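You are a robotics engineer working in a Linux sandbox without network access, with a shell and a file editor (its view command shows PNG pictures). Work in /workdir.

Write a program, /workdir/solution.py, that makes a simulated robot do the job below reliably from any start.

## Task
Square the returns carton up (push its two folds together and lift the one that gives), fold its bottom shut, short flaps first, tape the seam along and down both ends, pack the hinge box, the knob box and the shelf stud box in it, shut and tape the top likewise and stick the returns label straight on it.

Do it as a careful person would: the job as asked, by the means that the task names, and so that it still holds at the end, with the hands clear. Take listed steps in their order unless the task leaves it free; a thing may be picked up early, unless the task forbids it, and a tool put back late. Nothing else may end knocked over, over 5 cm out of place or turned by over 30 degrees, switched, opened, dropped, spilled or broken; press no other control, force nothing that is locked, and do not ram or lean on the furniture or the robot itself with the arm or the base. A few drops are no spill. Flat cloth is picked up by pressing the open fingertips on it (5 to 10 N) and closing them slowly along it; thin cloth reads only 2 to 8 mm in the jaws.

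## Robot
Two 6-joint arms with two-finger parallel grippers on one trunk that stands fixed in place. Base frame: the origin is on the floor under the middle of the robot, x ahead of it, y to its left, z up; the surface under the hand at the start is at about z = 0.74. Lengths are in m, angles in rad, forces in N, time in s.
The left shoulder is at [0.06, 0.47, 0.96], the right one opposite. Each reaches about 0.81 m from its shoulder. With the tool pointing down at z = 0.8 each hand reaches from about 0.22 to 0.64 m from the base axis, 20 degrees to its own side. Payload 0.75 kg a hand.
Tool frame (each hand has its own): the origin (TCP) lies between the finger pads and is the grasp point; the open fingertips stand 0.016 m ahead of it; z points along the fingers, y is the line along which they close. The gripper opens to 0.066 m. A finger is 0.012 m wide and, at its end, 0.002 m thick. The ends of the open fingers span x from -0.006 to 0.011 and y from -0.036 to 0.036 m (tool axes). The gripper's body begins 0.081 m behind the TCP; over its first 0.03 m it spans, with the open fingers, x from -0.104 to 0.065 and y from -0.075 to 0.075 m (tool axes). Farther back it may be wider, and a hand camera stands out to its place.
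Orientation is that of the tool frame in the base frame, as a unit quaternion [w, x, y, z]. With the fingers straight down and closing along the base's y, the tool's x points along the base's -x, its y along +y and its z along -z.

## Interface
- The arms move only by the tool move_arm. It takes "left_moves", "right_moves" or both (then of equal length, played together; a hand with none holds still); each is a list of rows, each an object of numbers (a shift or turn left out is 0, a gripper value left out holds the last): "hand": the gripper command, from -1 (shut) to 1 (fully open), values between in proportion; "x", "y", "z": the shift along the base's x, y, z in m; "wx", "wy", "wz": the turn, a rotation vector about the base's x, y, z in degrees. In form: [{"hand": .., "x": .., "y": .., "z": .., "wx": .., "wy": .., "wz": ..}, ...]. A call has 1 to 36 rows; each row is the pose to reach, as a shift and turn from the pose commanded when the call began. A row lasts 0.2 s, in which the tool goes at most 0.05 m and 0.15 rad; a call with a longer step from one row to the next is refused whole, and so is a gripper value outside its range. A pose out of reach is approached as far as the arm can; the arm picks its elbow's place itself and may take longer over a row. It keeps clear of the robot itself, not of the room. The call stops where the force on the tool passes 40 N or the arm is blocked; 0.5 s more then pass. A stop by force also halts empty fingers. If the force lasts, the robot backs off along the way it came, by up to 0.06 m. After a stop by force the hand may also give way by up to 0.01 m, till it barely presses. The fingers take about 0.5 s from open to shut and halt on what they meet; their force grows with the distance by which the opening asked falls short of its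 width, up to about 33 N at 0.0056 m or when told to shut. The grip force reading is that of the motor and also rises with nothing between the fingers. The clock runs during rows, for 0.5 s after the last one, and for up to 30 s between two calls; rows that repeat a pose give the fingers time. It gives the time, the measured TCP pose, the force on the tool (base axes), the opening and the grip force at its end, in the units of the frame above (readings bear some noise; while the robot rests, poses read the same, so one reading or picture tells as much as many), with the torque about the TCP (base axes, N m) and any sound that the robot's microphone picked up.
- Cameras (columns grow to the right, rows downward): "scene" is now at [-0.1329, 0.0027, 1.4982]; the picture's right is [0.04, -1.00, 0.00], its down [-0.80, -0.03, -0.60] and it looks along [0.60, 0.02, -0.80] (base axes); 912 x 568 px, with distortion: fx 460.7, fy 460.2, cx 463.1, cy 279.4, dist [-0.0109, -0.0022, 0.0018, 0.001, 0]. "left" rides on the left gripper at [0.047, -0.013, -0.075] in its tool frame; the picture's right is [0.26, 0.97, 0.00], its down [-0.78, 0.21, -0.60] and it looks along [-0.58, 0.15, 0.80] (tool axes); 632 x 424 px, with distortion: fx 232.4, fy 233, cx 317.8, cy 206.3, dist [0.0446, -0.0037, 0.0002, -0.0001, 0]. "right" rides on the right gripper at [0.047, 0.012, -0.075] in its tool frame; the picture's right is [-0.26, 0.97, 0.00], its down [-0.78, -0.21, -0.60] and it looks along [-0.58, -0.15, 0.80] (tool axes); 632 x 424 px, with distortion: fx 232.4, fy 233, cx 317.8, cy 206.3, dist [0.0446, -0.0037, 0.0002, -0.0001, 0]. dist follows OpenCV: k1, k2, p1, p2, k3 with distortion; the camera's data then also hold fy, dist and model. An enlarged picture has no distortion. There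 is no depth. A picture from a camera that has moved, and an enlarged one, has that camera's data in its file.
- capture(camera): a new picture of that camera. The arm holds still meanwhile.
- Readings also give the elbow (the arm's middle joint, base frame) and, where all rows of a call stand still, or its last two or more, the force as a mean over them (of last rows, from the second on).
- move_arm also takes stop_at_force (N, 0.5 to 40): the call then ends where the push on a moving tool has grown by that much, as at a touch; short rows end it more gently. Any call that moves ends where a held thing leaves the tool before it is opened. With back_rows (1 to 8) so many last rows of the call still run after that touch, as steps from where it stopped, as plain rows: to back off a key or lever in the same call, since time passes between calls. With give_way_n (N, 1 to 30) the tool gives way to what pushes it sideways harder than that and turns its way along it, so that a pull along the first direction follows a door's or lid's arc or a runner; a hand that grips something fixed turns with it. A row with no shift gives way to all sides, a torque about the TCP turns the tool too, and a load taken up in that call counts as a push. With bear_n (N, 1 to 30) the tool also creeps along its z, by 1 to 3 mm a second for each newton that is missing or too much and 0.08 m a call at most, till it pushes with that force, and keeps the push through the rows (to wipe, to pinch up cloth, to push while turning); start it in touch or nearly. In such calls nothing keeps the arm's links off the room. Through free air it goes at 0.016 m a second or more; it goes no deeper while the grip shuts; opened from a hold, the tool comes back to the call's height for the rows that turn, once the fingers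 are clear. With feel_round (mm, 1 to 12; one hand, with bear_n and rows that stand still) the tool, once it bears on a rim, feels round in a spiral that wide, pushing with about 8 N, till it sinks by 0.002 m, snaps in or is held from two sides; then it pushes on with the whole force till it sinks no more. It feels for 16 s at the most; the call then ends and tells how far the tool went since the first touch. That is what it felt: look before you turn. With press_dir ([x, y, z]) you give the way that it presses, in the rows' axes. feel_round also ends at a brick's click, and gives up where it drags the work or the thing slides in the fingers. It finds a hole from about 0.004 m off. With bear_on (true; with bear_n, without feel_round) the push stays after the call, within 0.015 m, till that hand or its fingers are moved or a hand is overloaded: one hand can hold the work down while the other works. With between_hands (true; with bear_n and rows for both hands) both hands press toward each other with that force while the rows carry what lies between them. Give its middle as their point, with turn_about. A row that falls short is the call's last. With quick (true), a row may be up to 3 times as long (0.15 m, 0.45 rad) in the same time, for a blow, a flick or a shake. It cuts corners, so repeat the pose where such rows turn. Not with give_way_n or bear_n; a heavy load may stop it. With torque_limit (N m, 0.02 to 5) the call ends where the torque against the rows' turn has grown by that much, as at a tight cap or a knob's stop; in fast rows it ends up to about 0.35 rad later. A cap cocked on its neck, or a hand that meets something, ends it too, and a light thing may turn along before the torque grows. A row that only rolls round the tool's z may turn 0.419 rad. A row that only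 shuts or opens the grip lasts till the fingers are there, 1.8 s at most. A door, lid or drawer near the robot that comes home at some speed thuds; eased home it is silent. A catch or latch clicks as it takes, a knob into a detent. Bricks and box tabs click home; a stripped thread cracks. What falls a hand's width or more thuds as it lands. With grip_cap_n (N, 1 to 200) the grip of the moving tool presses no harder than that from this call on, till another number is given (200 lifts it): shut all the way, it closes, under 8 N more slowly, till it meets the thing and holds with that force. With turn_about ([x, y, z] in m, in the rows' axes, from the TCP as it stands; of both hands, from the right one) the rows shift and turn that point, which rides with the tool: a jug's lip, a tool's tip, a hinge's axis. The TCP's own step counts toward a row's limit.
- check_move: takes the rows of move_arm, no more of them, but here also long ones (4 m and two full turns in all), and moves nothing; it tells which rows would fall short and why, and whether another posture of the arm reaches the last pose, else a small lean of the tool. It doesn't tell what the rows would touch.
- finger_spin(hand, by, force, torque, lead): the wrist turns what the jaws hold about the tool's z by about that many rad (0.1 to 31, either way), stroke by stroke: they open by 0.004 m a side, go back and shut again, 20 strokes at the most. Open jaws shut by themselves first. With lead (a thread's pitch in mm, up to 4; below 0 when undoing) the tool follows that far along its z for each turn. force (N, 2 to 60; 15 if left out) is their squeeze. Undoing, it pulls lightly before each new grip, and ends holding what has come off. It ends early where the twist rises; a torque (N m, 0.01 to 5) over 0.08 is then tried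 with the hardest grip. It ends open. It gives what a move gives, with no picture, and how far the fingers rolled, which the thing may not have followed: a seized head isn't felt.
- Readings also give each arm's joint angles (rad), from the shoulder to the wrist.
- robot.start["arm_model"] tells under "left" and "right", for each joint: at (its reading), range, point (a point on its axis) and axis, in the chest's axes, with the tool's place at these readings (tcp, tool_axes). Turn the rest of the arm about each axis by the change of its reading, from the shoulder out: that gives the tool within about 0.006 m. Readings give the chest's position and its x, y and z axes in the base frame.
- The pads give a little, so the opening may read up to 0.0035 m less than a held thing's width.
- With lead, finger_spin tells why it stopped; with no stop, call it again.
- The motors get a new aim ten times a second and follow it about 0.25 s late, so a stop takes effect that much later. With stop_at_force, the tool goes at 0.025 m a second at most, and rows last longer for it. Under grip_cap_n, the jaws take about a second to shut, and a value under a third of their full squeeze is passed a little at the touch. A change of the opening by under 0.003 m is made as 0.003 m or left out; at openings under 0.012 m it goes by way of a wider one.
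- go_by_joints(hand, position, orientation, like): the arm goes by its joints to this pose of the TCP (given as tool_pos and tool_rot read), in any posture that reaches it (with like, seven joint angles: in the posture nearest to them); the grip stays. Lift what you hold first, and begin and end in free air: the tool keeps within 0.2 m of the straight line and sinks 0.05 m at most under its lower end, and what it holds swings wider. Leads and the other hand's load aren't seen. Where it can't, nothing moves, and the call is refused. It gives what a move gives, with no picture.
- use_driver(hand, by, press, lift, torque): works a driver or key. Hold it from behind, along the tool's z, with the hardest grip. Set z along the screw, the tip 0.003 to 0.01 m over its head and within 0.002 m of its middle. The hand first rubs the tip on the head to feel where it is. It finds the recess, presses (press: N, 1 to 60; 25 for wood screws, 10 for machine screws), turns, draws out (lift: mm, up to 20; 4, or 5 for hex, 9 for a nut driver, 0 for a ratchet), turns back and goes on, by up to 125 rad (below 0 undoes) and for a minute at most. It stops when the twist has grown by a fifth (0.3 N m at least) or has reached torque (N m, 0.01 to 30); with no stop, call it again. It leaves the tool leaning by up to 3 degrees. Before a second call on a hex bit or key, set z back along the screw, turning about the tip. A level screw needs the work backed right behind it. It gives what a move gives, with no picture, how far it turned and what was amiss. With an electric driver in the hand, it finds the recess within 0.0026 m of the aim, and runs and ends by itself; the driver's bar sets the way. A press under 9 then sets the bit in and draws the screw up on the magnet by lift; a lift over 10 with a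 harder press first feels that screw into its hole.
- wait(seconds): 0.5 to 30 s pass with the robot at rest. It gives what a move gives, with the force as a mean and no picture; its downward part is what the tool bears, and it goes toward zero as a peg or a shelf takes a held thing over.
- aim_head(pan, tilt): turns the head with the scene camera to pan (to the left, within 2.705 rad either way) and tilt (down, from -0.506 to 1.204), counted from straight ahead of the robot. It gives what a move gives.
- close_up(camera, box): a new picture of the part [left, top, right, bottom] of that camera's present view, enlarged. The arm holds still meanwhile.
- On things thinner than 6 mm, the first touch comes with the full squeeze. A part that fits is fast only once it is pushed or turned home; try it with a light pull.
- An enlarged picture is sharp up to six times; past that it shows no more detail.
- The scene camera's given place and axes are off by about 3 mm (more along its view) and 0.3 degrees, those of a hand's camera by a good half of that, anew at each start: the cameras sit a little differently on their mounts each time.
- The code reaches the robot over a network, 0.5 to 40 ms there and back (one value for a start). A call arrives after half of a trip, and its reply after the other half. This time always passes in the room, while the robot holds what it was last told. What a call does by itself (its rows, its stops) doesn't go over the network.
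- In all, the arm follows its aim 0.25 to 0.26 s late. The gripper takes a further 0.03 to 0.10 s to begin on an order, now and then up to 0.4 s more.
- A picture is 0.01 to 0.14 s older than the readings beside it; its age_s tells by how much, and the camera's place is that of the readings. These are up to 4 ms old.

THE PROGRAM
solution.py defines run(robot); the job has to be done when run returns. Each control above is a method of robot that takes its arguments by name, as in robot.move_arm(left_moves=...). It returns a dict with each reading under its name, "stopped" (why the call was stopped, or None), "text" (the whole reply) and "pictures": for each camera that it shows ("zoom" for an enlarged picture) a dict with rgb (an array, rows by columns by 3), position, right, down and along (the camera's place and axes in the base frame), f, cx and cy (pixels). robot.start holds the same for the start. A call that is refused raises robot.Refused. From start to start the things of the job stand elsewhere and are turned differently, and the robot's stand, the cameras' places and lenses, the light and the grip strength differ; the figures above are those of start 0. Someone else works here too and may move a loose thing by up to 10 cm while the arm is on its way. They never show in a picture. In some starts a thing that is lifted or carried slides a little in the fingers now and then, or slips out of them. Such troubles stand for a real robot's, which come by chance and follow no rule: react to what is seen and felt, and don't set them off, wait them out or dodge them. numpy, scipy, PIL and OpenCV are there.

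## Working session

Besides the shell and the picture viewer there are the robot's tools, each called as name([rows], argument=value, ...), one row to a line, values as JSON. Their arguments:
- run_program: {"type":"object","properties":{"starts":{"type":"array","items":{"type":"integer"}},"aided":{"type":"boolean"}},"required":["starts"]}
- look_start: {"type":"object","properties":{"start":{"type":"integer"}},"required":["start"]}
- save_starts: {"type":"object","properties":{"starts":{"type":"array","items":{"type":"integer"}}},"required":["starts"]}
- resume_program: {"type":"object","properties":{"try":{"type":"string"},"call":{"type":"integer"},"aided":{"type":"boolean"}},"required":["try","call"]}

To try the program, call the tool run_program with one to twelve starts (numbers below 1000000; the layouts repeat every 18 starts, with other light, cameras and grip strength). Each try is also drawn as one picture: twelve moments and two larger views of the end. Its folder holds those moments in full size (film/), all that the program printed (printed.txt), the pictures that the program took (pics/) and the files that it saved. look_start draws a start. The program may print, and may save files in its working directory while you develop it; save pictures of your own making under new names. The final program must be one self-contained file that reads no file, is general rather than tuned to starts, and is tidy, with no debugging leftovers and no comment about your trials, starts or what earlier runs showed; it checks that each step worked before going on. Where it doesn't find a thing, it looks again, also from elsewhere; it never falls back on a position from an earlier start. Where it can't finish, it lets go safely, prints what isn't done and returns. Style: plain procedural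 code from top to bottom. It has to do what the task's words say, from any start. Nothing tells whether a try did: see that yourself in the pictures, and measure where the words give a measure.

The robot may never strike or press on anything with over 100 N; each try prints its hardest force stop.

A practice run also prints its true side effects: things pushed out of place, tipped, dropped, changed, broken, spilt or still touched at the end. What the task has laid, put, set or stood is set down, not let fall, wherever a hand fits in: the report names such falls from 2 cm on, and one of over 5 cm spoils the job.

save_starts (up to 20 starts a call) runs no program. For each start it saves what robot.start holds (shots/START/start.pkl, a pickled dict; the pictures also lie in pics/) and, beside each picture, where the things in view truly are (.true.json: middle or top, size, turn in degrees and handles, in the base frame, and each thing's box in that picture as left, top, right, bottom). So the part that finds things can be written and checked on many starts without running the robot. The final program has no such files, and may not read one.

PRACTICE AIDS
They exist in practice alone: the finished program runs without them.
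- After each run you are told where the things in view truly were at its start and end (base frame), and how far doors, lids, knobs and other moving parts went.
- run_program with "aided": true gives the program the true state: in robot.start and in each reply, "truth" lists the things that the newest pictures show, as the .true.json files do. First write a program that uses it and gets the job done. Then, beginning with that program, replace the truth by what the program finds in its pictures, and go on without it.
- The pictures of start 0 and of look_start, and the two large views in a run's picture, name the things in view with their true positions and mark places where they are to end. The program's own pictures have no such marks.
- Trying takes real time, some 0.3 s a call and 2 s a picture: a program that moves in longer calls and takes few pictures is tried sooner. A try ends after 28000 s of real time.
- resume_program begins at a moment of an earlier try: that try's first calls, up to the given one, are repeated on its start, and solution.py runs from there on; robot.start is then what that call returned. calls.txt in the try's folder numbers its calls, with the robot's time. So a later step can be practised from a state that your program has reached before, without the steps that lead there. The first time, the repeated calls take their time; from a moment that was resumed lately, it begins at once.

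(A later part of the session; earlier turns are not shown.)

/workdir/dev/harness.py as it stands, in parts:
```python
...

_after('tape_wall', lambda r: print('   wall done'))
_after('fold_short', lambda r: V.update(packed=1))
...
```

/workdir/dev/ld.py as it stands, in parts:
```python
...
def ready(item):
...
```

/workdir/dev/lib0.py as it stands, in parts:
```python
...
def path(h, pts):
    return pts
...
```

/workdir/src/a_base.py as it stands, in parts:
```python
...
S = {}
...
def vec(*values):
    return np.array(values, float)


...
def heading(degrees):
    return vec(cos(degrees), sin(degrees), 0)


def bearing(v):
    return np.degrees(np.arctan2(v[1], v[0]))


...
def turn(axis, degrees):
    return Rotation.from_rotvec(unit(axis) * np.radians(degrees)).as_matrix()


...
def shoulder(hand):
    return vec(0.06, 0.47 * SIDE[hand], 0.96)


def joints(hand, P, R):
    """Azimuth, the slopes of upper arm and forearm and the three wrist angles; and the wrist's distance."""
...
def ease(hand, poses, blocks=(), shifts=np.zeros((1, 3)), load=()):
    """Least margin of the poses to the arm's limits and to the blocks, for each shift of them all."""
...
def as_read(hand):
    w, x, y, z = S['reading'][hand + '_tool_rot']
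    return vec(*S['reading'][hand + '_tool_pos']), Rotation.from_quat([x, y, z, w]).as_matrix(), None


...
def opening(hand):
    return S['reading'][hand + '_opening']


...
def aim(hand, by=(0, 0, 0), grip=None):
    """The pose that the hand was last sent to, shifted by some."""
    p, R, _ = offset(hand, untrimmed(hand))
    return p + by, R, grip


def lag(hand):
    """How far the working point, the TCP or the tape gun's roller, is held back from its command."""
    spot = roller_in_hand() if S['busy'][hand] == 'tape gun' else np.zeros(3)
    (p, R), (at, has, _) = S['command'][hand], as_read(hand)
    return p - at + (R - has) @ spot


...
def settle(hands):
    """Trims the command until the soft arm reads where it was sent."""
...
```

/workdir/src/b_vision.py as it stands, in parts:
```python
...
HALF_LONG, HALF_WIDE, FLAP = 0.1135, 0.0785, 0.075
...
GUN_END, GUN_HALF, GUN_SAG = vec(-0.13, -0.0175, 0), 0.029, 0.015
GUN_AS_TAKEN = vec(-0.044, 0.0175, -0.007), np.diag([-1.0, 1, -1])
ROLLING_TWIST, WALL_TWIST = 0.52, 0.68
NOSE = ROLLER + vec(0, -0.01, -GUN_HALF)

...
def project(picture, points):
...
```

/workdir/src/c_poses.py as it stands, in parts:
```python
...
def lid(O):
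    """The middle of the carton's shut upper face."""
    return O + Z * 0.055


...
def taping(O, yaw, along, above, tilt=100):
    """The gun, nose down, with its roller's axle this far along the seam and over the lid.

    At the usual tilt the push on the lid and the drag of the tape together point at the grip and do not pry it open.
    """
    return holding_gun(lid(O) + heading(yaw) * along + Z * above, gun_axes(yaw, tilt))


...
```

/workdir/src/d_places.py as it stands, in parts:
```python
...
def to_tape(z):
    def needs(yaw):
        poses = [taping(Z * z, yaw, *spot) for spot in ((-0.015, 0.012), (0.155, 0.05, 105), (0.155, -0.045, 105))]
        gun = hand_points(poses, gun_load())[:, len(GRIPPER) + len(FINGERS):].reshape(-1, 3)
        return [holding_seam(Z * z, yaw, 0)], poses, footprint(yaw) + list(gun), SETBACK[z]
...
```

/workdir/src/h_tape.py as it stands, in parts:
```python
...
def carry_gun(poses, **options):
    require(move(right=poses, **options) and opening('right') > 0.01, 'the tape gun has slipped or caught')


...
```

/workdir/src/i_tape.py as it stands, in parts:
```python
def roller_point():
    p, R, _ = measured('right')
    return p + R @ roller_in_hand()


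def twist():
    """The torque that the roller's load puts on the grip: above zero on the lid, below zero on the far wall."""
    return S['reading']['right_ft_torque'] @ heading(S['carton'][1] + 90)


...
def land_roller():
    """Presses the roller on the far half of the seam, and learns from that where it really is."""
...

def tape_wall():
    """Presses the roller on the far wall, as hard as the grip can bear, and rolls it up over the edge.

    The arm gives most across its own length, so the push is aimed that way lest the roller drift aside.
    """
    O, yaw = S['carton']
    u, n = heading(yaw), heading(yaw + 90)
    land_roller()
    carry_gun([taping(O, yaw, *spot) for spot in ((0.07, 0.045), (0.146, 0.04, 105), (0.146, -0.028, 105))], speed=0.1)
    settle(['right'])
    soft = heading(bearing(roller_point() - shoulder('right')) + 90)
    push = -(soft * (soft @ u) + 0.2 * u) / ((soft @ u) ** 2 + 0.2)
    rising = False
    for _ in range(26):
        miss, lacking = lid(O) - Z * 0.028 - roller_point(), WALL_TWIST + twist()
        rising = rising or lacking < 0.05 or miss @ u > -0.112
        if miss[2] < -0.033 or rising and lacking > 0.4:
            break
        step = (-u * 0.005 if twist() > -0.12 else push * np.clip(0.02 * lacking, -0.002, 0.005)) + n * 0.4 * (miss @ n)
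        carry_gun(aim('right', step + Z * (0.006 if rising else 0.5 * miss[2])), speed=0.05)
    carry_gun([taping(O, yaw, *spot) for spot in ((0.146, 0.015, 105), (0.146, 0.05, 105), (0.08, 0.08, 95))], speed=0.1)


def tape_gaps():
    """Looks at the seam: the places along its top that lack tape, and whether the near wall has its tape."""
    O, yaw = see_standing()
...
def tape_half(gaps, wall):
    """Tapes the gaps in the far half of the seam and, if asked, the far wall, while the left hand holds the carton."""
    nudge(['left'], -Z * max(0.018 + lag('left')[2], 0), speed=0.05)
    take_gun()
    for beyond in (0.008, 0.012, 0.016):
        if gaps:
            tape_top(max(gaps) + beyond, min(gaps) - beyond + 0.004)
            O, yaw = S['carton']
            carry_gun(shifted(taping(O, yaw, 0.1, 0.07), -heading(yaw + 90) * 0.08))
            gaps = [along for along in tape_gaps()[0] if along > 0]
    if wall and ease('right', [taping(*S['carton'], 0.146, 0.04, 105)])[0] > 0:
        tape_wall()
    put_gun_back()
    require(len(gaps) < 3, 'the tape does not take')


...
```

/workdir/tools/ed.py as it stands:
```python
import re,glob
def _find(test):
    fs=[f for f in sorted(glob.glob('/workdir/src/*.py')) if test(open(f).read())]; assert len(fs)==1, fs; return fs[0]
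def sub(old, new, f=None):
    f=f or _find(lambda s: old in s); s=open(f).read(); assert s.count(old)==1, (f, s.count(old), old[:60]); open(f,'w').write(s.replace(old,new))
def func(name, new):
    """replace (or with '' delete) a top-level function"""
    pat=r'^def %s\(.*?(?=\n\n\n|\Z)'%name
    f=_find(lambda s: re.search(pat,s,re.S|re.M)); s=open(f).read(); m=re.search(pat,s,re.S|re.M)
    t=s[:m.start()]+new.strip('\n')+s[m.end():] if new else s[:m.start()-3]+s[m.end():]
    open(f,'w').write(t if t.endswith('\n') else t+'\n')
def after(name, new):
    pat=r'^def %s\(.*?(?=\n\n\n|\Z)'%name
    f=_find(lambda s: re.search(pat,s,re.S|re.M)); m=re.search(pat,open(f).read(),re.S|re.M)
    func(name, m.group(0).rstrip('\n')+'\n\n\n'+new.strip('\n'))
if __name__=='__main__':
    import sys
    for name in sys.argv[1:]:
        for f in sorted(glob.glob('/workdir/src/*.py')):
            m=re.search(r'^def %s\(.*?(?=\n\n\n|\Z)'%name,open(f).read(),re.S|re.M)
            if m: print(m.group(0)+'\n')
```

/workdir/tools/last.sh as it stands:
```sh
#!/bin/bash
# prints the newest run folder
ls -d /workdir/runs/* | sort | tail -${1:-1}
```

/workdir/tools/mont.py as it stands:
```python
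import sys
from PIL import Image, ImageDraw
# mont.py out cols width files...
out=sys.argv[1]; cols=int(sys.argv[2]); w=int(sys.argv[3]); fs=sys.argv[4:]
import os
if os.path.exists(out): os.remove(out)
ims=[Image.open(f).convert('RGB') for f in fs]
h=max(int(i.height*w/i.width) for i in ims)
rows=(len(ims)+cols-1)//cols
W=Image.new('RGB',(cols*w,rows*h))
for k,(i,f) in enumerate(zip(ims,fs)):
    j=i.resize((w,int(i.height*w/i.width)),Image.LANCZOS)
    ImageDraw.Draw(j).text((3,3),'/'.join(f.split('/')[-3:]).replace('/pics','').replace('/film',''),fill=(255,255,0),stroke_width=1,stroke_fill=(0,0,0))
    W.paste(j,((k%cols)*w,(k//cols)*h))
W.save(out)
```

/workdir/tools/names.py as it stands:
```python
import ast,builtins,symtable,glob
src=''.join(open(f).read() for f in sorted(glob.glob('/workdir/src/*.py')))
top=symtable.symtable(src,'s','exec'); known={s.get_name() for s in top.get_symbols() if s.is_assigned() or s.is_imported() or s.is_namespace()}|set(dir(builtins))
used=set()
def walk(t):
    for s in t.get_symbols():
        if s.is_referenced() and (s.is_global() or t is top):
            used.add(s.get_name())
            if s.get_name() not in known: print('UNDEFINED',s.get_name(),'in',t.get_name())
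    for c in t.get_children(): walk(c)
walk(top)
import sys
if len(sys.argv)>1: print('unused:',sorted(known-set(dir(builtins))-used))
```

```bash
cd /workdir && cp -r src dev/src_114 && PYTHONPATH=tools python3 - <<'P'
from ed import *
func('tape_wall','''def tape_wall():
    """Presses the roller on the far wall, as hard as the grip can bear, and rolls it down.

    The arm gives most across its own length, so the push is aimed that way lest the roller drift aside.
    """
    O, yaw = S['carton']
    u, n = heading(yaw), heading(yaw + 90)
    land_roller()
    carry_gun([taping(O, yaw, *spot) for spot in ((0.07, 0.045), *OVER_WALL)], speed=0.1)
    settle(['right'])
    soft = heading(bearing(roller_point() - shoulder('right')) + 90)
    push = -(soft * (soft @ u) + 0.2 * u) / ((soft @ u) ** 2 + 0.2)
    sinking, gripped, unloaded = False, opening('right'), twist()
    for _ in range(30):
        miss, load = lid(O) + Z * OVER_WALL[-1][1] - roller_point(), unloaded - twist()
        pried = opening('right') - gripped > 0.0006
        sinking = sinking or load > WALL_TWIST - 0.2 or pried or miss @ u > -0.112
        if miss[2] > 0.036:
            break
        step = push * np.clip(0.02 * (WALL_TWIST - load), -0.002, 0.005) * (not pried and miss @ u < -0.105)
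        carry_gun(aim('right', (step if sinking or load > 0.15 else -u * 0.005) + n * 0.4 * (miss @ n)
                      + Z * (-0.005 if sinking else 0.5 * miss[2])), speed=0.05)
    S['trim']['right'] = Z * GUN_SAG, S['trim']['right'][1]
    carry_gun([taping(O, yaw, *spot) for spot in ((0.15, -0.03, WALL_TILT), (0.146, 0.05, WALL_TILT), (0.08, 0.08, 95))], speed=0.1)
''')
sub("ROLLING_TWIST, WALL_TWIST = 0.52, 0.68\n","ROLLING_TWIST, WALL_TWIST, WALL_TILT = 0.52, 0.68, 116\nOVER_WALL = (0.146, 0.04, WALL_TILT), (0.146, -0.008, WALL_TILT)\n")
sub("ease('right', [taping(*S['carton'], 0.146, 0.04, 105)])","ease('right', [taping(*S['carton'], *OVER_WALL[0])])")
sub("(0.155, 0.05, 105), (0.155, -0.045, 105)","(0.155, 0.05, WALL_TILT), (0.155, -0.045, WALL_TILT)")
P
./b.sh -r 114_start2 272 'V["keep"]=1
tape_top(0.107,0.007)
V["roll"]=1
tape_wall(); V["roll"]=0; put_gun_back(); let_go(["left"]); stand_clear(); arrange(to_tape(BOTTOM_UP),SEAM_YAWS,180); stand_clear(); tape_gaps()'; cat dev/pl2.py; ls dev/*.py | tr '\n' ' '
```

```text
built
import pickle,time,sys
exec(''.join(open('/workdir/src/'+f).read() for f in ('a_base.py','b_vision.py','c_poses.py')))
np.set_printoptions(precision=3,suppress=True,linewidth=190)
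ROBOT=[block((-0.1, 0), 0, 0.57, 1.4, 0.83)] + [block(shoulder(hand), 0, 0.14, 0.14, 1.0) for hand in HANDS]
L=pickle.load(open('dev/layouts.pkl','rb'))
xs=np.arange(0.30,0.56,0.01); ys=np.arange(0.12,-0.25,-0.01)
G=np.array([(x,y,0) for x in xs for y in ys])
def scene(l):
    c,a=l['label']; B={'robot':ROBOT,'leaflet':l['leaflet'],'feeder':[block(c+heading(a)*0.026,a,0.12,0.118,0.815),block(c,a,0.114,0.076,0.815)]}
    o,R=lying_gun(*l['gun']); y=l['gun'][2]
    B['gun']=[block(o+R@ROLL,y,0.1,0.1,0.8),block(o+R@vec(-0.09,-0.0175,0),y,0.13,0.024,0.79),block(o+R@vec(0.11,-0.035,0),y,0.09,0.06,0.8)]
    return B
def gun_load():
    offset,in_hand=(vec(-0.044, 0.0175, -0.007), np.diag([-1.0, 1, -1]))
    P=gun_parts(); return offset+np.vstack([P['roll'][::2],P['roller'][::6]])@in_hand.T
def foot(O,yaw,r=None):
    u,n=heading(yaw),heading(yaw+90)
    return np.array([at_height(O,0.76)+u*a*HALF_LONG+n*b*HALF_WIDE for a in (-1,-.5,0,.5,1) for b in (-1,0,1)])
def ev(k,verbose=False):
    l=L[k]; S['blocks']=scene(l); ob=obstacles(); B,U=Z*BOTTOM_UP,Z*UPRIGHT
    circ=np.array([heading(a)*0.138+Z*0.76 for a in range(0,360,15)])
    turnclear=distance(circ+G[:,None],ob[3:]).min(1)
    tB=np.minimum(ease_both(turning_round(B),ob,G),np.minimum(turnclear,G[:,0]-l['near']-0.115))
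    tU=np.minimum(ease_both(turning_round(U),ob,G),np.minimum(turnclear,G[:,0]-l['near']-0.085))
    A=np.minimum(ease_both([short_flap_pinch(B,-90,s,le,-1) for s,le in ((90,10),(143,10))]+short_bottom_folds(B,-90),ob,G),np.minimum(distance(foot(B,-90)+G[:,None],ob[3:]).min(1),G[:,0]-l['near']-0.09))
    out='%2d '%k
    def best(M): i=np.argmax(M); return '%3.0f (%.2f %5.2f)'%(M[i]*1000,*G[i,:2])
    out+='A'+best(A)+' tO'+best(np.min([A,turnclear,ease_both([turning(B,y,n,0.02,False) for y,n in ((-90,90),(-45,135),(-45,45),(0,90))],ob,G)],0))+' tB'+best(tB)+' tU'+best(tU)
    rb=[];rc=[];rd=[]
    for h in range(-50,36,10):
        fc=distance(foot(B,h)+G[:,None],ob[3:]).min(1)
        tp=lambda O:np.minimum(ease('right',[taping(O,h,a,z) for a,z in ((-0.01,0.012),(0.13,0.03),(0.135,-0.05))],ob[:-3],G,gun_load()),ease('left',[on_lid(O,h,-0.045,-0.022,0,'left',0)],ob,G))
        Mb=np.min([ease_both(long_bottom_folds(B,h),ob,G),tp(B),fc,G[:,0]-l['near']-0.115],0)
        Mc=np.min([ease_both(spreading(U,h)+short_top_folds(U,h)+long_top_folds(U,h),ob,G),ease('left',[in_carton(U,h,a,z,0.5) for a in (-0.03,0.03) for z in (0.77,0.88)],ob,G),fc,G[:,0]-l['near']-0.085],0)
        Md=np.min([tp(U),fc,G[:,0]-l['near']-0.085],0)
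        rb.append((Mb.max(),h,best(Mb))); rc.append((Mc.max(),h,best(Mc))); rd.append((np.minimum(Mc,Md).max(),h,best(np.minimum(Mc,Md))))
    for n,r in (('B',rb),('C',rc),('CD',rd)): m=max(r); out+=' %s h%3d %s'%(n,m[1],m[2])
    print(out)
if __name__=='__main__':
    for k in map(int,sys.argv[1:]) if sys.argv[1:] else range(18): ev(k)
dev/clib.py dev/dr.py dev/e1.py dev/e10.py dev/e11.py dev/e12.py dev/e13.py dev/e14.py dev/e15.py dev/e16.py dev/e17.py dev/e18.py dev/e19.py dev/e2.py dev/e20.py dev/e21.py dev/e22.py dev/e23.py dev/e24.py dev/e25.py dev/e26.py dev/e27.py dev/e28.py dev/e29.py dev/e3.py dev/e30.py dev/e31.py dev/e32.py dev/e33.py dev/e34.py dev/e35.py dev/e36.py dev/e37.py dev/e38.py dev/e39.py dev/e4.py dev/e40.py dev/e41.py dev/e42.py dev/e43.py dev/e44.py dev/e45.py dev/e46.py dev/e5.py dev/e6.py dev/e7.py dev/e8.py dev/e9.py dev/g1.py dev/g2.py dev/g3.py dev/g4.py dev/g5.py dev/g6.py dev/glib.py dev/harness.py dev/harness_old.py dev/hc1.py dev/hc2.py dev/hc3.py dev/hc4.py dev/hc5.py dev/hc6.py dev/kin.py dev/ld.py dev/lib0.py dev/mklay.py dev/pl1.py dev/pl2.py dev/pl3.py dev/pl4.py dev/pl5.py dev/s1.py dev/sol105.py dev/t.py dev/vt1.py dev/vt2.py dev/vt3.py dev/w1.py dev/w2.py dev/why.py dev/x1.py 
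```

resume_program(try="114_start2", call=272, aided=true)

```text
start 2: the program ran to its end; ended at 538 s after 146 calls; force stops 0; side effects: none; picture: runs/115_start2/film.png
truly, at the start (base frame, m): returns carton middle [0.482, -0.081, 0.742], turned -95.0 degrees; hinge box middle [0.424, 0.277, 0.759], turned 153.0 degrees; returns carton inside top [0.437, -0.078, 0.818], turned -95.0 degrees; knob box middle [0.405, 0.121, 0.759], turned -10.0 degrees; shelf stud box middle [0.553, 0.091, 0.754], turned 23.0 degrees; returns label middle [0.602, 0.258, 0.815], turned -66.0 degrees; returns carton back bottom flap middle [0.381, -0.223, 0.751], turned to 0.0 degrees (shut 90.0, open 0.0); returns carton front bottom flap middle [0.393, -0.074, 0.742], turned to 0.0 degrees (shut 90.0, open 0.0); returns carton left bottom flap middle [0.4, -0.039, 0.748], turned to 0.0 degrees (shut 90.0, open 0.0); returns carton back wall middle [0.469, -0.231, 0.751], turned to 178.0 degrees (shut 90.0, open 0.0); returns carton left wall middle [0.485, -0.046, 0.748], turned to 2.0 degrees (shut 90.0, open 0.0); label feeder middle [0.626, 0.268, 0.777], turned -66.0 degrees; returns carton back top flap middle [0.558, -0.238, 0.751], turned to 0.0 degrees (shut 90.0, open 0.0); returns carton left top flap middle [0.569, -0.053, 0.748], turned to 0.0 degrees (shut 90.0, open 0.0); returns carton front top flap middle [0.57, -0.088, 0.742], turned to 0.0 degrees (shut 90.0, open 0.0)
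truly, at the end (base frame, m): returns carton middle [0.469, 0.035, 0.866], turned 150.0 degrees; hinge box middle [0.423, 0.339, 0.759], turned 29.0 degrees; returns carton inside top [0.43, -0.031, 0.911], turned 150.0 degrees; knob box middle [0.345, 0.418, 0.759], turned -149.0 degrees; shelf stud box middle [0.549, 0.402, 0.754], turned -60.0 degrees; returns label middle [0.602, 0.258, 0.815], turned -66.0 degrees; blue tape gun middle [0.489, -0.456, 0.769], turned 6.0 degrees
truly, parts that move: returns carton back bottom flap turns from 90 (shut) to 0 (open) degrees: 0 at the start, -8.9 to 90.5 on the way, 90.2 at the end; returns carton front bottom flap turns from 90 (shut) to 0 (open) degrees: 0 at the start, 0 to 90.4 on the way, 90.3 at the end; returns carton left bottom flap turns from 90 (shut) to 0 (open) degrees: 0 at the start, -10.3 to 150.9 on the way, 91.6 at the end; returns carton back wall turns from 90 (shut) to 0 (open) degrees: 178 at the start, 45 to 178 on the way, 90.7 at the end; returns carton left wall turns from 90 (shut) to 0 (open) degrees: 2 at the start, 2 to 135 on the way, 89.3 at the end; returns carton back top flap turns from 90 (shut) to 0 (open) degrees: 0 at the start, -0.6 to 6.3 on the way, 0.9 at the end; returns carton left top flap turns from 90 (shut) to 0 (open) degrees: 0 at the start, -1.8 to 0 on the way, -1.2 at the end; returns carton front top flap turns from 90 (shut) to 0 (open) degrees: 0 at the start, -0.7 to 5.3 on the way, 1.3 at the end
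```

```bash
cd /workdir && cat > r.sh <<'E'
#!/bin/bash
# r.sh run [from] [lines]: roller log, short
cd /workdir; grep -E '^    #|tape #|wall done|Try|Stop|STOP|SHORT|rror' runs/$1*/log.txt | sed 's/  */ /g; s/\. / /g; s/\.\]/]/g; s/\[ /[/g; s/ TRUE//; s/ lag\[[^]]*\]//; s/ sw[-0-9]*//' | cut -c1-100 | tail -n +${2:-1} | head -${3:-60}
E
chmod +x r.sh; ./r.sh 115 8
```

```text
 #317 [68 3 12] F[2 2 6] M0.41 o21.8 [69 2 9] t101 C[1 -1] -0
 #318 [67 3 11] F[1 1 4] M0.45 o21.8 [67 2 10] t102 C[1 -1] -0
 #320 [146 -3 -12] F[1 0 -2] M-0.06 o21.8 [148 7 -14] t117 C[1 -1] -0
 #323 [144 -2 -16] F[5 3 -5] M-0.05 o21.8 [145 10 -19] t118 C[1 -1] -0
 #324 [138 0 -22] F[8 6 -5] M-0.04 o21.8 [138 9 -25] t119 C[1 -1] -0
 #325 [133 0 -14] F[8 5 -5] M-0.04 o21.8 [133 10 -17] t119 C[1 -1] -0
 #326 [128 1 -10] F[8 6 -5] M-0.05 o21.8 [130 13 -14] t118 C[1 -1] -0
 #327 [125 0 -9] F[8 6 -6] M-0.11 o21.8 [126 9 -14] t118 C[1 -1] -0
 #328 [123 -1 -9] F[9 5 -6] M-0.20 o21.8 [126 7 -14] t117 C[1 -1] -0
 #329 [122 -3 -8] F[10 6 -6] M-0.37 o21.8 [125 8 -13] t117 C[1 -1] -0
 #330 [122 -1 -8] F[8 3 -6] M-0.36 o21.8 [124 9 -14] t117 C[1 -1] -0
 #331 [118 2 -7] F[9 6 -5] M-0.47 o21.8 [125 10 -14] t116 C[-1 1] 1
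 #332 [115 3 -7] F[9 6 -5] M-0.48 o22.1 [126 9 -16] t114 C[-1 1] 1
 #333 [110 4 -7] F[9 6 -5] M-0.49 o22.5 [124 11 -18] t113 C[-1 2] 1
 #334 [110 3 -11] F[10 4 -4] M-0.53 o22.5 [125 9 -23] t112 C[-1 2] 1
 #335 [108 2 -15] F[9 5 -5] M-0.53 o22.5 [125 8 -30] t112 C[-1 2] 1
 #336 [108 2 -17] F[5 3 -6] M-0.44 o22.5 [124 9 -30] t112 C[-1 2] 1
 #337 [107 1 -20] F[8 4 -4] M-0.53 o22.7 [124 7 -34] t112 C[-1 2] 1
 #338 [107 1 -22] F[6 3 -4] M-0.51 o22.7 [126 2 -37] t111 C[-2 3] 2
 #339 [106 1 -24] F[6 2 -3] M-0.52 o22.7 [126 4 -39] t111 C[-2 3] 2
 #340 [105 0 -29] F[5 3 -3] M-0.56 o22.9 [125 3 -44] t111 C[-2 3] 2
 #341 [105 0 -30] F[4 3 -2] M-0.45 o22.9 [126 4 -45] t110 C[-2 3] 2
 #342 [105 0 -35] F[5 0 -3] M-0.55 o22.9 [126 2 -50] t109 C[-2 3] 2
 #343 [105 0 -37] F[5 1 -3] M-0.45 o22.9 [126 5 -52] t110 C[-2 3] 2
 #344 [105 0 -42] F[4 0 -1] M-0.39 o22.9 [124 6 -56] t110 C[-2 3] 2
 #345 [104 0 -45] F[3 0 -2] M-0.47 o22.9 [124 4 -60] t110 C[-2 3] 2
 #346 [84 3 70] F[5 5 -3] M0.11 o21.8 [94 28 62] t95 C[-2 3] 2
 wall done
 SHORT #356 left hand out of reach, approached as far as the arm can: row 1 (row 1: the arm can't ta
 tape #417 #####.... near wall False
```

```bash
cd /workdir && cat p.sh; PAT='zoom' ./p.sh 2 500 415 418; ls runs/115_start2/pics | tail -4
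```

```text
#!/bin/bash
# p.sh cols width [first last] [rundir] : montage of the program's pictures of the newest run
cd /workdir; d=${5:-$(tools/last.sh)}
f=$(ls $d/pics/*.png | grep -v '/000_' | grep -E "${PAT:-.}" | sed -n "${3:-1},${4:-99}p")
python3 tools/mont.py m.png $1 $2 $f
461_zoom.json
461_zoom.png
462_zoom.json
462_zoom.pngTraceback (most recent call last):
  File "/workdir/tools/mont.py", line 8, in <module>
    h=max(int(i.height*w/i.width) for i in ims)
ValueError: max() iterable argument is empty
```

```bash
cd /workdir && python3 tools/mont.py m.png 2 450 runs/115_start2/pics/461_zoom.png runs/115_start2/film/0[4]*.png; ls runs/115_start2/film
```

```text
00_0s.png
01_26s.png
02_56s.png
03_80s.png
04_103s.png
05_131s.png
06_163s.png
07_213s.png
08_270s.png
09_346s.png
10_432s.png
11_538s.png
```

View /workdir/m.png

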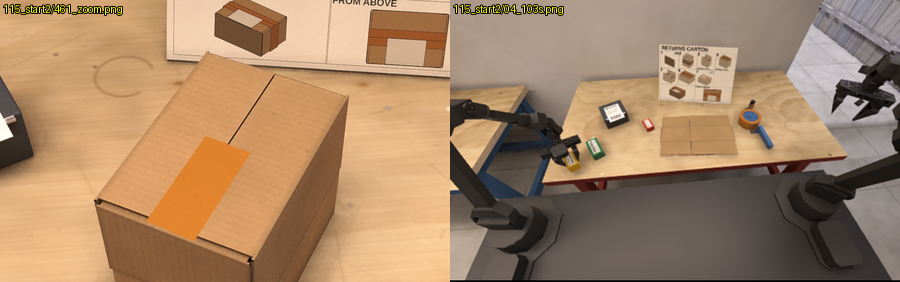

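```bash
cd /workdir && python3 - <<'P'
import sys; sys.path.insert(0,'dev')
from ld import *
print(open('dev/ld.py').read()[:900])
P
ls runs/114_start2/pics | head -12
```

```text
import pickle,sys,re,glob
exec(''.join(open(f).read() for f in sorted(glob.glob('/workdir/src/*.py'))))
np.set_printoptions(precision=3,suppress=True,linewidth=190)
def load(run):
    """[(call, picture as the program saw it, truth, state, reading)]"""
    out=[]
    for n,pic,T,s,r in pickle.load(open(glob.glob('/workdir/runs/'+run+'*')[0]+'/pics.pkl','rb')):
        out.append((n,pic,T,s,r))
    return out
def ready(item):
    n,pic,T,s,r=item; S.update({'eye offsets':np.zeros(6),'joint offsets':{h:np.zeros(6) for h in HANDS}}); S.update(s); S['reading']=r
    p=dict(pic,rgb=cv2.imdecode(pic['rgb'],1)); cam='scene'
    if p['rgb'].shape[0]==424 and p['f']<300: cam=min(HANDS,key=lambda h:np.linalg.norm(vec(*r[h+'_tool_pos'])-p['position']))
    p=true_view(p,cam)
    if 'dist' not in p: p.update(rgb=cv2.resize(p['rgb'],None,fx=.5,fy=.5,interpolation=cv2.INTER_AREA),f=p['f']/2,cx=p['cx']
000_left.json
000_left.png
000_right.json
000_right.png
000_scene.json
000_scene.png
003_scene.json
003_scene.png
004_scene.json
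004_scene.png
005_zoom.json
005_zoom.png
```

```bash
cd /workdir && python3 - <<'P'
import sys; sys.path.insert(0,'dev')
from ld import *
D=load('114_start2'); outs=[]
for it in D:
    if it[0] in range(263,275):
        p=ready(it)
        g=it[2].get('blue tape gun')
        if not g: continue
        c=vec(*g['centre']); R=turn(Z,g['yaw'])
        a,b=np.meshgrid(np.arange(-0.17,0.18,0.0007),np.arange(0.08,-0.08,-0.0007))
        pts=c+a[...,None]*R[:,0]+b[...,None]*R[:,1]+Z*(-0.027)
        w=project(p,pts).astype(np.float32); outs.append(cv2.remap(p['rgb'],w[...,0],w[...,1],cv2.INTER_LINEAR)[...,::-1]); print(it[0],p['f'])
cv2.imwrite('m.png',np.hstack(outs[:2]))
P
```

```text
265 923.75
268 232.4
```

View /workdir/m.png

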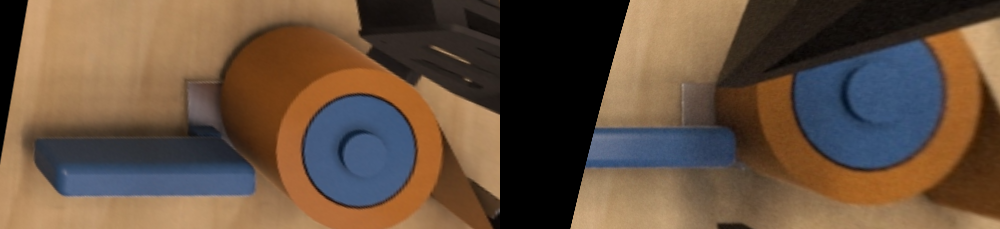

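```bash
cd /workdir && python3 - <<'P'
import sys; sys.path.insert(0,'dev')
from ld import *
D=load('114_start2'); outs=[]
for it in D:
    if it[0] in (265,268):
        p=ready(it); g=it[2].get('blue tape gun')
        c=vec(*g['centre']); R=turn(Z,g['yaw'])
        a,b=np.meshgrid(np.arange(0.0,0.24,0.0006),np.arange(0.05,-0.15,-0.0006))
        pts=c+a[...,None]*R[:,0]+b[...,None]*R[:,1]+Z*(-0.027)
        w=project(p,pts).astype(np.float32); im=cv2.remap(p['rgb'],w[...,0],w[...,1],cv2.INTER_LINEAR)[...,::-1].copy()
        cv2.circle(im,(int(0.1415/0.0006),int(0.1005/0.0006)),20,(0,255,0),1); cv2.circle(im,(int(0.036/0.0006),int(0.0415/0.0006)),90,(0,255,0),1)
        outs.append(im)
cv2.imwrite('m.png',np.hstack(outs[:2]))
P
```

```text
(no output)
```

View /workdir/m.png

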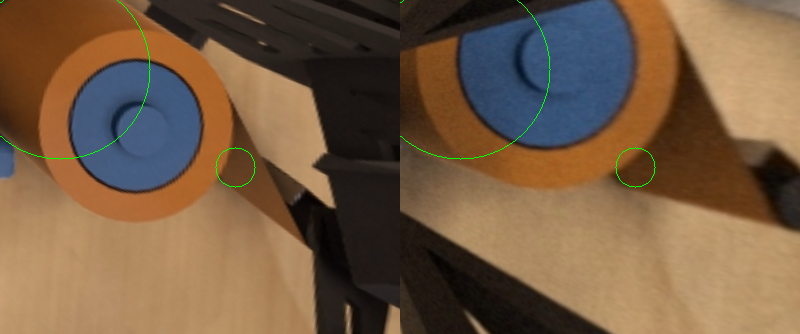

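```bash
cd /workdir && PYTHONPATH=tools python3 - <<'P'
from ed import *
sub("0.52, 0.68, 116","0.52, 0.88, 68")
sub("load > WALL_TWIST - 0.2","load > WALL_TWIST - 0.1")
P
./b.sh -r 114_start2 272 'V["keep"]=1
tape_top(0.107,0.007)
V["roll"]=1
tape_wall(); V["roll"]=0; put_gun_back(); let_go(["left"]); stand_clear(); arrange(to_tape(BOTTOM_UP),SEAM_YAWS,180); stand_clear(); tape_gaps()'
```

```text
built
```

resume_program(try="114_start2", call=272, aided=true)

```text
start 2: the program ran to its end; ended at 535 s after 144 calls; force stops 0; side effects: none; picture: runs/116_start2/film.png
truly, at the start (base frame, m): returns carton middle [0.482, -0.081, 0.742], turned -95.0 degrees; hinge box middle [0.424, 0.277, 0.759], turned 153.0 degrees; returns carton inside top [0.437, -0.078, 0.818], turned -95.0 degrees; knob box middle [0.405, 0.121, 0.759], turned -10.0 degrees; shelf stud box middle [0.553, 0.091, 0.754], turned 23.0 degrees; returns label middle [0.602, 0.258, 0.815], turned -66.0 degrees; returns carton back bottom flap middle [0.381, -0.223, 0.751], turned to 0.0 degrees (shut 90.0, open 0.0); returns carton front bottom flap middle [0.393, -0.074, 0.742], turned to 0.0 degrees (shut 90.0, open 0.0); returns carton left bottom flap middle [0.4, -0.039, 0.748], turned to 0.0 degrees (shut 90.0, open 0.0); returns carton back wall middle [0.469, -0.231, 0.751], turned to 178.0 degrees (shut 90.0, open 0.0); returns carton left wall middle [0.485, -0.046, 0.748], turned to 2.0 degrees (shut 90.0, open 0.0); label feeder middle [0.626, 0.268, 0.777], turned -66.0 degrees; returns carton back top flap middle [0.558, -0.238, 0.751], turned to 0.0 degrees (shut 90.0, open 0.0); returns carton left top flap middle [0.569, -0.053, 0.748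], turned to 0.0 degrees (shut 90.0, open 0.0); returns carton front top flap middle [0.57, -0.088, 0.742], turned to 0.0 degrees (shut 90.0, open 0.0)
truly, at the end (base frame, m): returns carton middle [0.462, 0.052, 0.866], turned 158.0 degrees; hinge box middle [0.423, 0.339, 0.759], turned 29.0 degrees; returns carton inside top [0.433, -0.02, 0.911], turned 158.0 degrees; knob box middle [0.345, 0.418, 0.759], turned -149.0 degrees; shelf stud box middle [0.549, 0.402, 0.754], turned -60.0 degrees; returns label middle [0.602, 0.258, 0.815], turned -66.0 degrees; blue tape gun middle [0.494, -0.457, 0.769], turned 6.0 degrees
truly, parts that move: returns carton back bottom flap turns from 90 (shut) to 0 (open) degrees: 0 at the start, 0 to 90.4 on the way, 90.2 at the end; returns carton front bottom flap turns from 90 (shut) to 0 (open) degrees: 0 at the start, 0 to 90.4 on the way, 90.3 at the end; returns carton left bottom flap turns from 90 (shut) to 0 (open) degrees: 0 at the start, 0 to 91.7 on the way, 91.6 at the end; returns carton back wall turns from 90 (shut) to 0 (open) degrees: 178 at the start, 87.6 to 178 on the way, 90.4 at the end; returns carton left wall turns from 90 (shut) to 0 (open) degrees: 2 at the start, 2 to 92.5 on the way, 89.6 at the end; returns carton back top flap turns from 90 (shut) to 0 (open) degrees: 0 at the start, -0.1 to 1 on the way, -0 at the end; returns carton left top flap turns from 90 (shut) to 0 (open) degrees: 0 at the start, -1.3 to 0 on the way, -1.2 at the end; returns carton front top flap turns from 90 (shut) to 0 (open) degrees: 0 at the start, -0.1 to 2.7 on the way, 1.1 at the end
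```

```bash
cd /workdir && ./r.sh 116 9
```

```text
 #319 [70 4 12] F[1 1 4] M0.47 o21.8 [70 -0 10] t102 C[1 -1] -0
 #321 [151 -3 -4] F[1 1 -2] M0.24 o21.8 [151 2 -8] t70 C[1 -1] -0
 #324 [140 2 -12] F[1 1 -4] M0.19 o21.8 [143 6 -16] t69 C[1 -1] -0
 #325 [136 2 -17] F[4 4 -5] M0.16 o21.8 [138 7 -21] t70 C[1 -1] -0
 #326 [131 1 -15] F[5 5 -5] M0.21 o21.8 [133 7 -19] t70 C[1 -1] -0
 #327 [126 2 -12] F[4 5 -4] M0.19 o21.8 [126 7 -16] t70 C[1 -1] -0
 #328 [125 -1 -10] F[5 5 -5] M0.01 o21.8 [127 5 -14] t70 C[1 -1] -0
 #329 [124 0 -8] F[6 5 -4] M-0.06 o21.8 [127 6 -12] t69 C[1 -1] -0
 #330 [123 1 -8] F[5 2 -5] M-0.16 o21.8 [125 8 -12] t69 C[1 -1] -0
 #331 [119 3 -6] F[6 5 -5] M-0.24 o21.8 [124 4 -10] t69 C[-1 2] 1
 #332 [118 3 -6] F[6 5 -6] M-0.32 o21.8 [126 4 -10] t68 C[-1 2] 1
 #333 [112 5 -7] F[7 5 -4] M-0.37 o21.8 [125 1 -10] t67 C[-5 7] 4
 #334 [110 3 -10] F[7 4 -6] M-0.40 o21.8 [125 3 -15] t67 C[-5 7] 4
 #335 [103 5 -15] F[7 6 -5] M-0.30 o22.1 [126 2 -19] t66 C[-10 15] 8
 #336 [103 4 -18] F[6 4 -5] M-0.39 o22.1 [126 1 -22] t66 C[-11 16] 8
 #337 [103 3 -21] F[7 4 -4] M-0.50 o22.1 [126 2 -25] t65 C[-11 16] 8
 #338 [102 2 -23] F[6 2 -4] M-0.50 o22.1 [128 0 -26] t64 C[-11 16] 8
 #339 [102 2 -25] F[5 2 -2] M-0.47 o22.1 [127 -0 -28] t64 C[-11 16] 8
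 #340 [100 0 -29] F[5 3 -2] M-0.47 o22.3 [128 0 -31] t63 C[-11 16] 8
 #341 [100 0 -30] F[3 2 -2] M-0.52 o22.3 [129 -1 -32] t63 C[-11 16] 8
 #342 [99 0 -33] F[4 1 -1] M-0.46 o22.3 [126 -1 -35] t63 C[-11 16] 8
 #343 [100 0 -35] F[4 0 -1] M-0.39 o22.3 [127 -2 -38] t63 C[-11 16] 8
 #344 [100 2 -38] F[4 1 0] M-0.39 o22.3 [129 1 -39] t63 C[-11 16] 8
 #345 [100 2 -40] F[5 1 1] M-0.47 o22.3 [129 0 -42] t63 C[-11 16] 8
 #346 [100 2 -44] F[5 1 2] M-0.52 o22.5 [130 2 -46] t62 C[-11 16] 8
 #347 [79 1 72] F[-3 -4 -6] M0.02 o21.8 [97 12 67] t94 C[-11 16] 8
 wall done
 tape #415 #####.... near wall False
```

```bash
cd /workdir && awk '/MARK 436/,/tape #481/' runs/114_start2/log.txt | sed 's/  */ /g; s/\. / /g; s/\.\]/]/g; s/\[ /[/g; s/ TRUE//' | cut -c1-110 | tail -n +5
```

```text
 #445 [71 0 24] lag[-1 5 6] F[1 0 -2] M0.05 o21.8 [74 -2 28] t100 sw-2 C[1 -1] -1
 #446 [71 0 18] lag[0 6 6] F[1 1 -1] M0.04 o21.8 [73 -3 21] t100 sw-2 C[1 -1] -1
 #447 [72 0 12] lag[-1 6 6] F[0 0 -2] M0.05 o21.8 [74 -2 16] t100 sw-2 C[1 -1] -1
 #448 [72 1 7] lag[-1 5 5] F[0 1 -2] M0.06 o21.8 [74 -1 10] t100 sw-2 C[1 -1] -1
 #449 [69 1 6] lag[2 5 0] F[2 1 1] M0.25 o21.8 [69 -4 10] t101 sw-2 C[1 -1] -1
 #450 [69 2 6] lag[2 3 -6] F[0 0 3] M0.36 o21.8 [70 -2 10] t101 sw-1 C[1 -1] -1
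 #451 [68 3 6] lag[3 3 -9] F[0 0 4] M0.37 o21.8 [71 -1 10] t101 sw-1 C[1 -1] -1
 #452 [68 4 6] lag[3 2 -11] F[1 1 5] M0.44 o21.8 [67 -1 10] t102 sw-1 C[1 -1] -1
 sight #453 roller [6 -1 -1] turn [0 0 0]
 #454 [76 -3 6] lag[7 4 -6] F[-1 -4 4] M0.59 o22.9 [63 -3 11] t107 sw-1 C[1 -1] -1
 #455 [83 -2 2] lag[12 5 -1] F[-2 -4 2] M0.60 o23.3 [66 -1 9] t108 sw-2 C[1 -1] -1
 #456 [87 -8 42] lag[-2 8 33] F[1 1 -7] M0.03 o21.8 [89 10 37] t101 sw1 C[1 -1] -1
 #457 [101 -80 60] lag[-1 5 17] F[4 5 -4] M0.17 o21.8 [104 -62 56] t102 sw3 C[1 -1] -1
 carton #458 [0.429 -0.028] -32.6 [] m0.95 err [0 2] 0.4 th89.6 bb=90 fb=90 lb=92 rb=92 
 tape #459 #####.... near wall False
 sight #463 roller [6 -1 17] turn [0 6 0]
 #464 [69 -2 30] lag[5 7 10] F[-2 -2 -4] M0.03 o21.8 [71 -4 27] t100 sw-3 C[1 -2] -0
 #467 [71 3 34] lag[4 7 9] F[0 -1 -2] M0.04 o21.8 [75 2 31] t100 sw-1 C[1 -2] -0
 #468 [72 4 32] lag[3 5 5] F[0 1 -3] M0.03 o21.8 [74 3 28] t100 sw-1 C[1 -2] -0
 #469 [72 5 26] lag[3 5 5] F[0 1 -2] M0.01 o21.8 [74 3 22] t100 sw-1 C[1 -2] -0
 #470 [72 4 20] lag[3 5 5] F[0 1 -2] M0.00 o21.8 [74 3 16] t100 sw-1 C[1 -2] -0
 #471 [72 5 13] lag[3 5 6] F[1 1 -3] M0.02 o21.8 [74 3 10] t100 sw-1 C[1 -2] -0
 #472 [72 6 13] lag[4 3 0] F[0 0 0] M0.23 o21.8 [73 5 10] t100 sw-1 C[1 -2] -0
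 #473 [71 7 13] lag[4 3 -6] F[0 0 3] M0.32 o21.8 [74 6 10] t100 sw-0 C[1 -2] -0
 #474 [72 8 13] lag[3 1 -10] F[1 1 5] M0.44 o21.8 [73 7 10] t101 sw0 C[1 -2] -0
 sight #475 roller [5 -1 15] turn [0 6 0]
 #476 [80 1 8] lag[7 3 -7] F[-2 -1 4] M0.54 o22.5 [73 3 9] t104 sw0 C[1 -2] -0
 #477 [88 -1 3] lag[12 4 -2] F[-4 -3 2] M0.61 o23.1 [72 3 10] t107 sw0 C[1 -2] -0
 #478 [91 -9 43] lag[0 9 33] F[1 0 -7] M-0.02 o21.8 [93 16 39] t101 sw3 C[1 -2] -0
 #479 [107 -75 67] lag[-1 4 17] F[3 5 -4] M0.04 o21.8 [109 -49 63] t101 sw5 C[1 -2] -0
 carton #480 [0.429 -0.028] -32.9 [] m0.95 err [0 2] 0.1 th89.6 bb=90 fb=90 lb=92 rb=92 
 tape #481 #####...# near wall False
```

```bash
cd /workdir && cat > dev/wallstat.py <<'P'
import re,sys,glob
for run in sys.argv[1:]:
  for d in sorted(glob.glob('runs/%s*'%run)):
    rows=[]
    for l in open(d+'/log.txt'):
        m=re.match(r'    #(\d+) \[(.*?)\] lag.*M([-\d.]+) o([\d.]+) TRUE \[(.*?)\] t(\d+) sw\S+ C\[(.*?)\] (\S+)',l)
        if m:
            t=[float(v) for v in m[5].split()]
            if 118<t[0]<133 and t[2]<2: rows.append('%d:%.0f'%(-t[2],-100*float(m[3]))); lat=t[1]; o=m[4]; C=m[7].split(),m[8]
        if 'wall done' in l: print(d[5:],' '.join(rows[-12:]),'| n',lat,'o',o,'C',C[0][0],C[1]); rows=[]
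        if l.startswith('   tape #'): print('      ',l.split()[1],l.split()[-1],end='\n' if 0 else '')
    print()
P
python3 dev/wallstat.py 114 | sed 's/       #/ #/g'
```

```text
 #297 False114_start0 35:25 35:41 34:62 34:60 33:62 33:63 31:68 29:74 25:69 18:63 12:59 6:62 | n 0.0 o 22.0 C 0. -0
 #343 False #456 True114_start0 34:23 34:28 34:51 34:55 33:53 34:63 32:62 28:74 27:77 21:64 15:63 8:55 | n -4.0 o 22.2 C -0. 1
 #503 True #562 True
 #292 False114_start1 29:23 32:32 33:45 33:54 33:62 34:69 33:68 28:76 25:77 18:43 12:60 6:60 | n 7.0 o 21.8 C -2. -0
 #343 False #452 True114_start1 32:45 34:55 35:56 34:58 35:65 33:65 31:75 29:72 23:53 17:63 11:65 6:69 | n 3.0 o 22.2 C -5. 0
 #503 True #558 False114_start1 33:53 34:51 34:57 36:60 36:58 35:69 33:70 28:67 22:62 16:58 10:68 5:67 | n -2.0 o 21.8 C -9. 1
 #692 True #749 True
 #307 False114_start2 33:27 33:43 34:51 34:45 35:49 36:52 34:55 28:59 26:56 19:56 13:61 8:54 | n 4.0 o 23.1 C -7. 5
 #358 False #459 False #481 False #514 False114_start2 33:38 33:47 35:51 34:51 39:55 37:53 36:58 34:57 29:65 22:61 17:58 11:62 | n 5.0 o 23.3 C -4. -0
 #568 False114_start2 34:51 36:58 36:62 37:60 35:65 33:60 33:64 28:63 21:59 17:64 11:61 1:41 | n 11.0 o 23.1 C 1. 0
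 #702 False114_start2 33:32 33:40 33:48 35:49 35:53 32:56 28:58 22:58 20:58 15:60 13:60 9:59 | n 4.0 o 23.3 C -4. -0
 #832 True #891 False114_start2 32:47 32:51 34:54 36:55 33:56 28:56 23:61 21:60 19:60 16:60 11:65 6:64 | n 2.0 o 23.5 C 0. -0
 #1026 True #1082 False114_start2 34:54 32:56 33:58 35:58 37:65 36:65 33:64 30:62 24:64 19:62 13:65 7:62 | n 10.0 o 23.1 C -0. -1
 #1217 True

 #335 False114_start5 30:7 31:26 31:35 31:46 32:54 34:48 31:53 25:58 19:70 19:76 15:71 10:51 | n -10.0 o 22.0 C -7. 2
 #388 False #494 False114_start5 33:44 34:55 35:62 35:61 36:60 34:67 32:67 32:72 25:58 21:65 15:64 9:63 | n 4.0 o 22.0 C -4. 0
 #547 False114_start5 33:35 31:43 32:59 32:63 32:56 33:67 34:69 31:74 28:84 21:70 17:78 10:67 | n 0.0 o 20.3 C -2. -0
 #677 True #737 True
 #535 False114_start6 32:22 32:37 33:49 35:54 33:63 34:65 30:61 28:65 27:70 21:67 16:63 10:63 | n 2.0 o 22.1 C -9. -0
 #588 False #696 True114_start6 34:45 33:53 34:58 34:61 34:66 35:66 32:76 28:65 22:64 17:69 12:60 4:61 | n 4.0 o 22.1 C -10. -1
 #749 True #806 True
```

```bash
cd /workdir && python3 - <<'P'
import sys; sys.path.insert(0,'dev')
from ld import *
outs=[]
for run,ns in (('114_start1',(503,558,692)),('114_start5',(547,677)),('114_start2',(568,702,832,891,1082))):
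    D={it[0]:it for it in load(run)}
    for n in ns:
        it=D[n]; p=ready(it); O,yaw=S['carton']; u,nn=heading(yaw),heading(yaw+90)
        a,b=np.meshgrid(np.arange(0.045,-0.045,-0.0008),np.arange(-0.01,0.07,0.0008))
        pts=lid(O)-u*HALF_LONG+a[...,None]*nn-b[...,None]*Z
        w=project(p,pts).astype(np.float32); outs.append(cv2.remap(p['rgb'],w[...,0],w[...,1],cv2.INTER_LINEAR)[...,::-1])
cv2.imwrite('m.png',np.hstack(outs))
P
```

```text
(no output)
```

View /workdir/m.png

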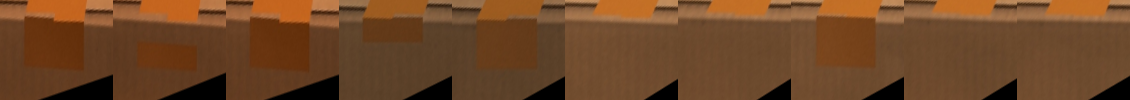

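```bash
cd /workdir && grep -h -m1 SHORT runs/114_start2/log.txt | cut -c1-300; grep -h SHORT runs/114*/log.txt | cut -c1-40 | tr '\n' ' ' | sed 's/ hand out of reac[h, a]*//g; s/   SHORT//g'; python3 - <<'P'
import sys; sys.path.insert(0,'dev')
from ld import *
st=pickle.load(open('runs/114_start2/states.pkl','rb')); S.update(pickle.loads(st[350])); r=S['reading']
print(r['left_joint angles'], r['left_contact_force'], lag('left'), joints('left',*S['command']['left']), joints('left',*as_read('left')[:2]), S['trim']['left'][0])
P
sed -n 350,356p runs/114_start2/calls.txt
```

```text
   SHORT #352 left hand out of reach, approached as far as the arm can: row 1 (row 1: the arm can't take that pose from this posture; short by 0.0 m and 0.052 rad)
 #247 rightSHORT #249 rightSHORT #251 rightSHORT #497 leftp  #352 leftp  #562 leftp  #696 leftp  #826 leftp  #1020 leftSHORT #1211 leftSHORT #405 rightSHORT #743 leftp [0.778, 0.667, 0.0, 1.328, 1.22, 0.972, -1.791] [0.7, -0.3, 10.8] [-0.001  0.004 -0.019] (array([-0.784,  0.87 ,  2.032, -1.196,  0.938,  1.8  ]), np.float64(0.5063797591627851)) (array([-0.779,  0.862,  1.995, -1.22 ,  0.972,  1.792]), np.float64(0.5113731190495766)) [-0.     0.    -0.004]
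350 464.6 s close_up
351 466.8 s wait
352 468.2 s move_arm
353 468.9 s go_by_joints
354 470.2 s move_arm
355 475.0 s move_arm
356 475.9 s move_arm
```

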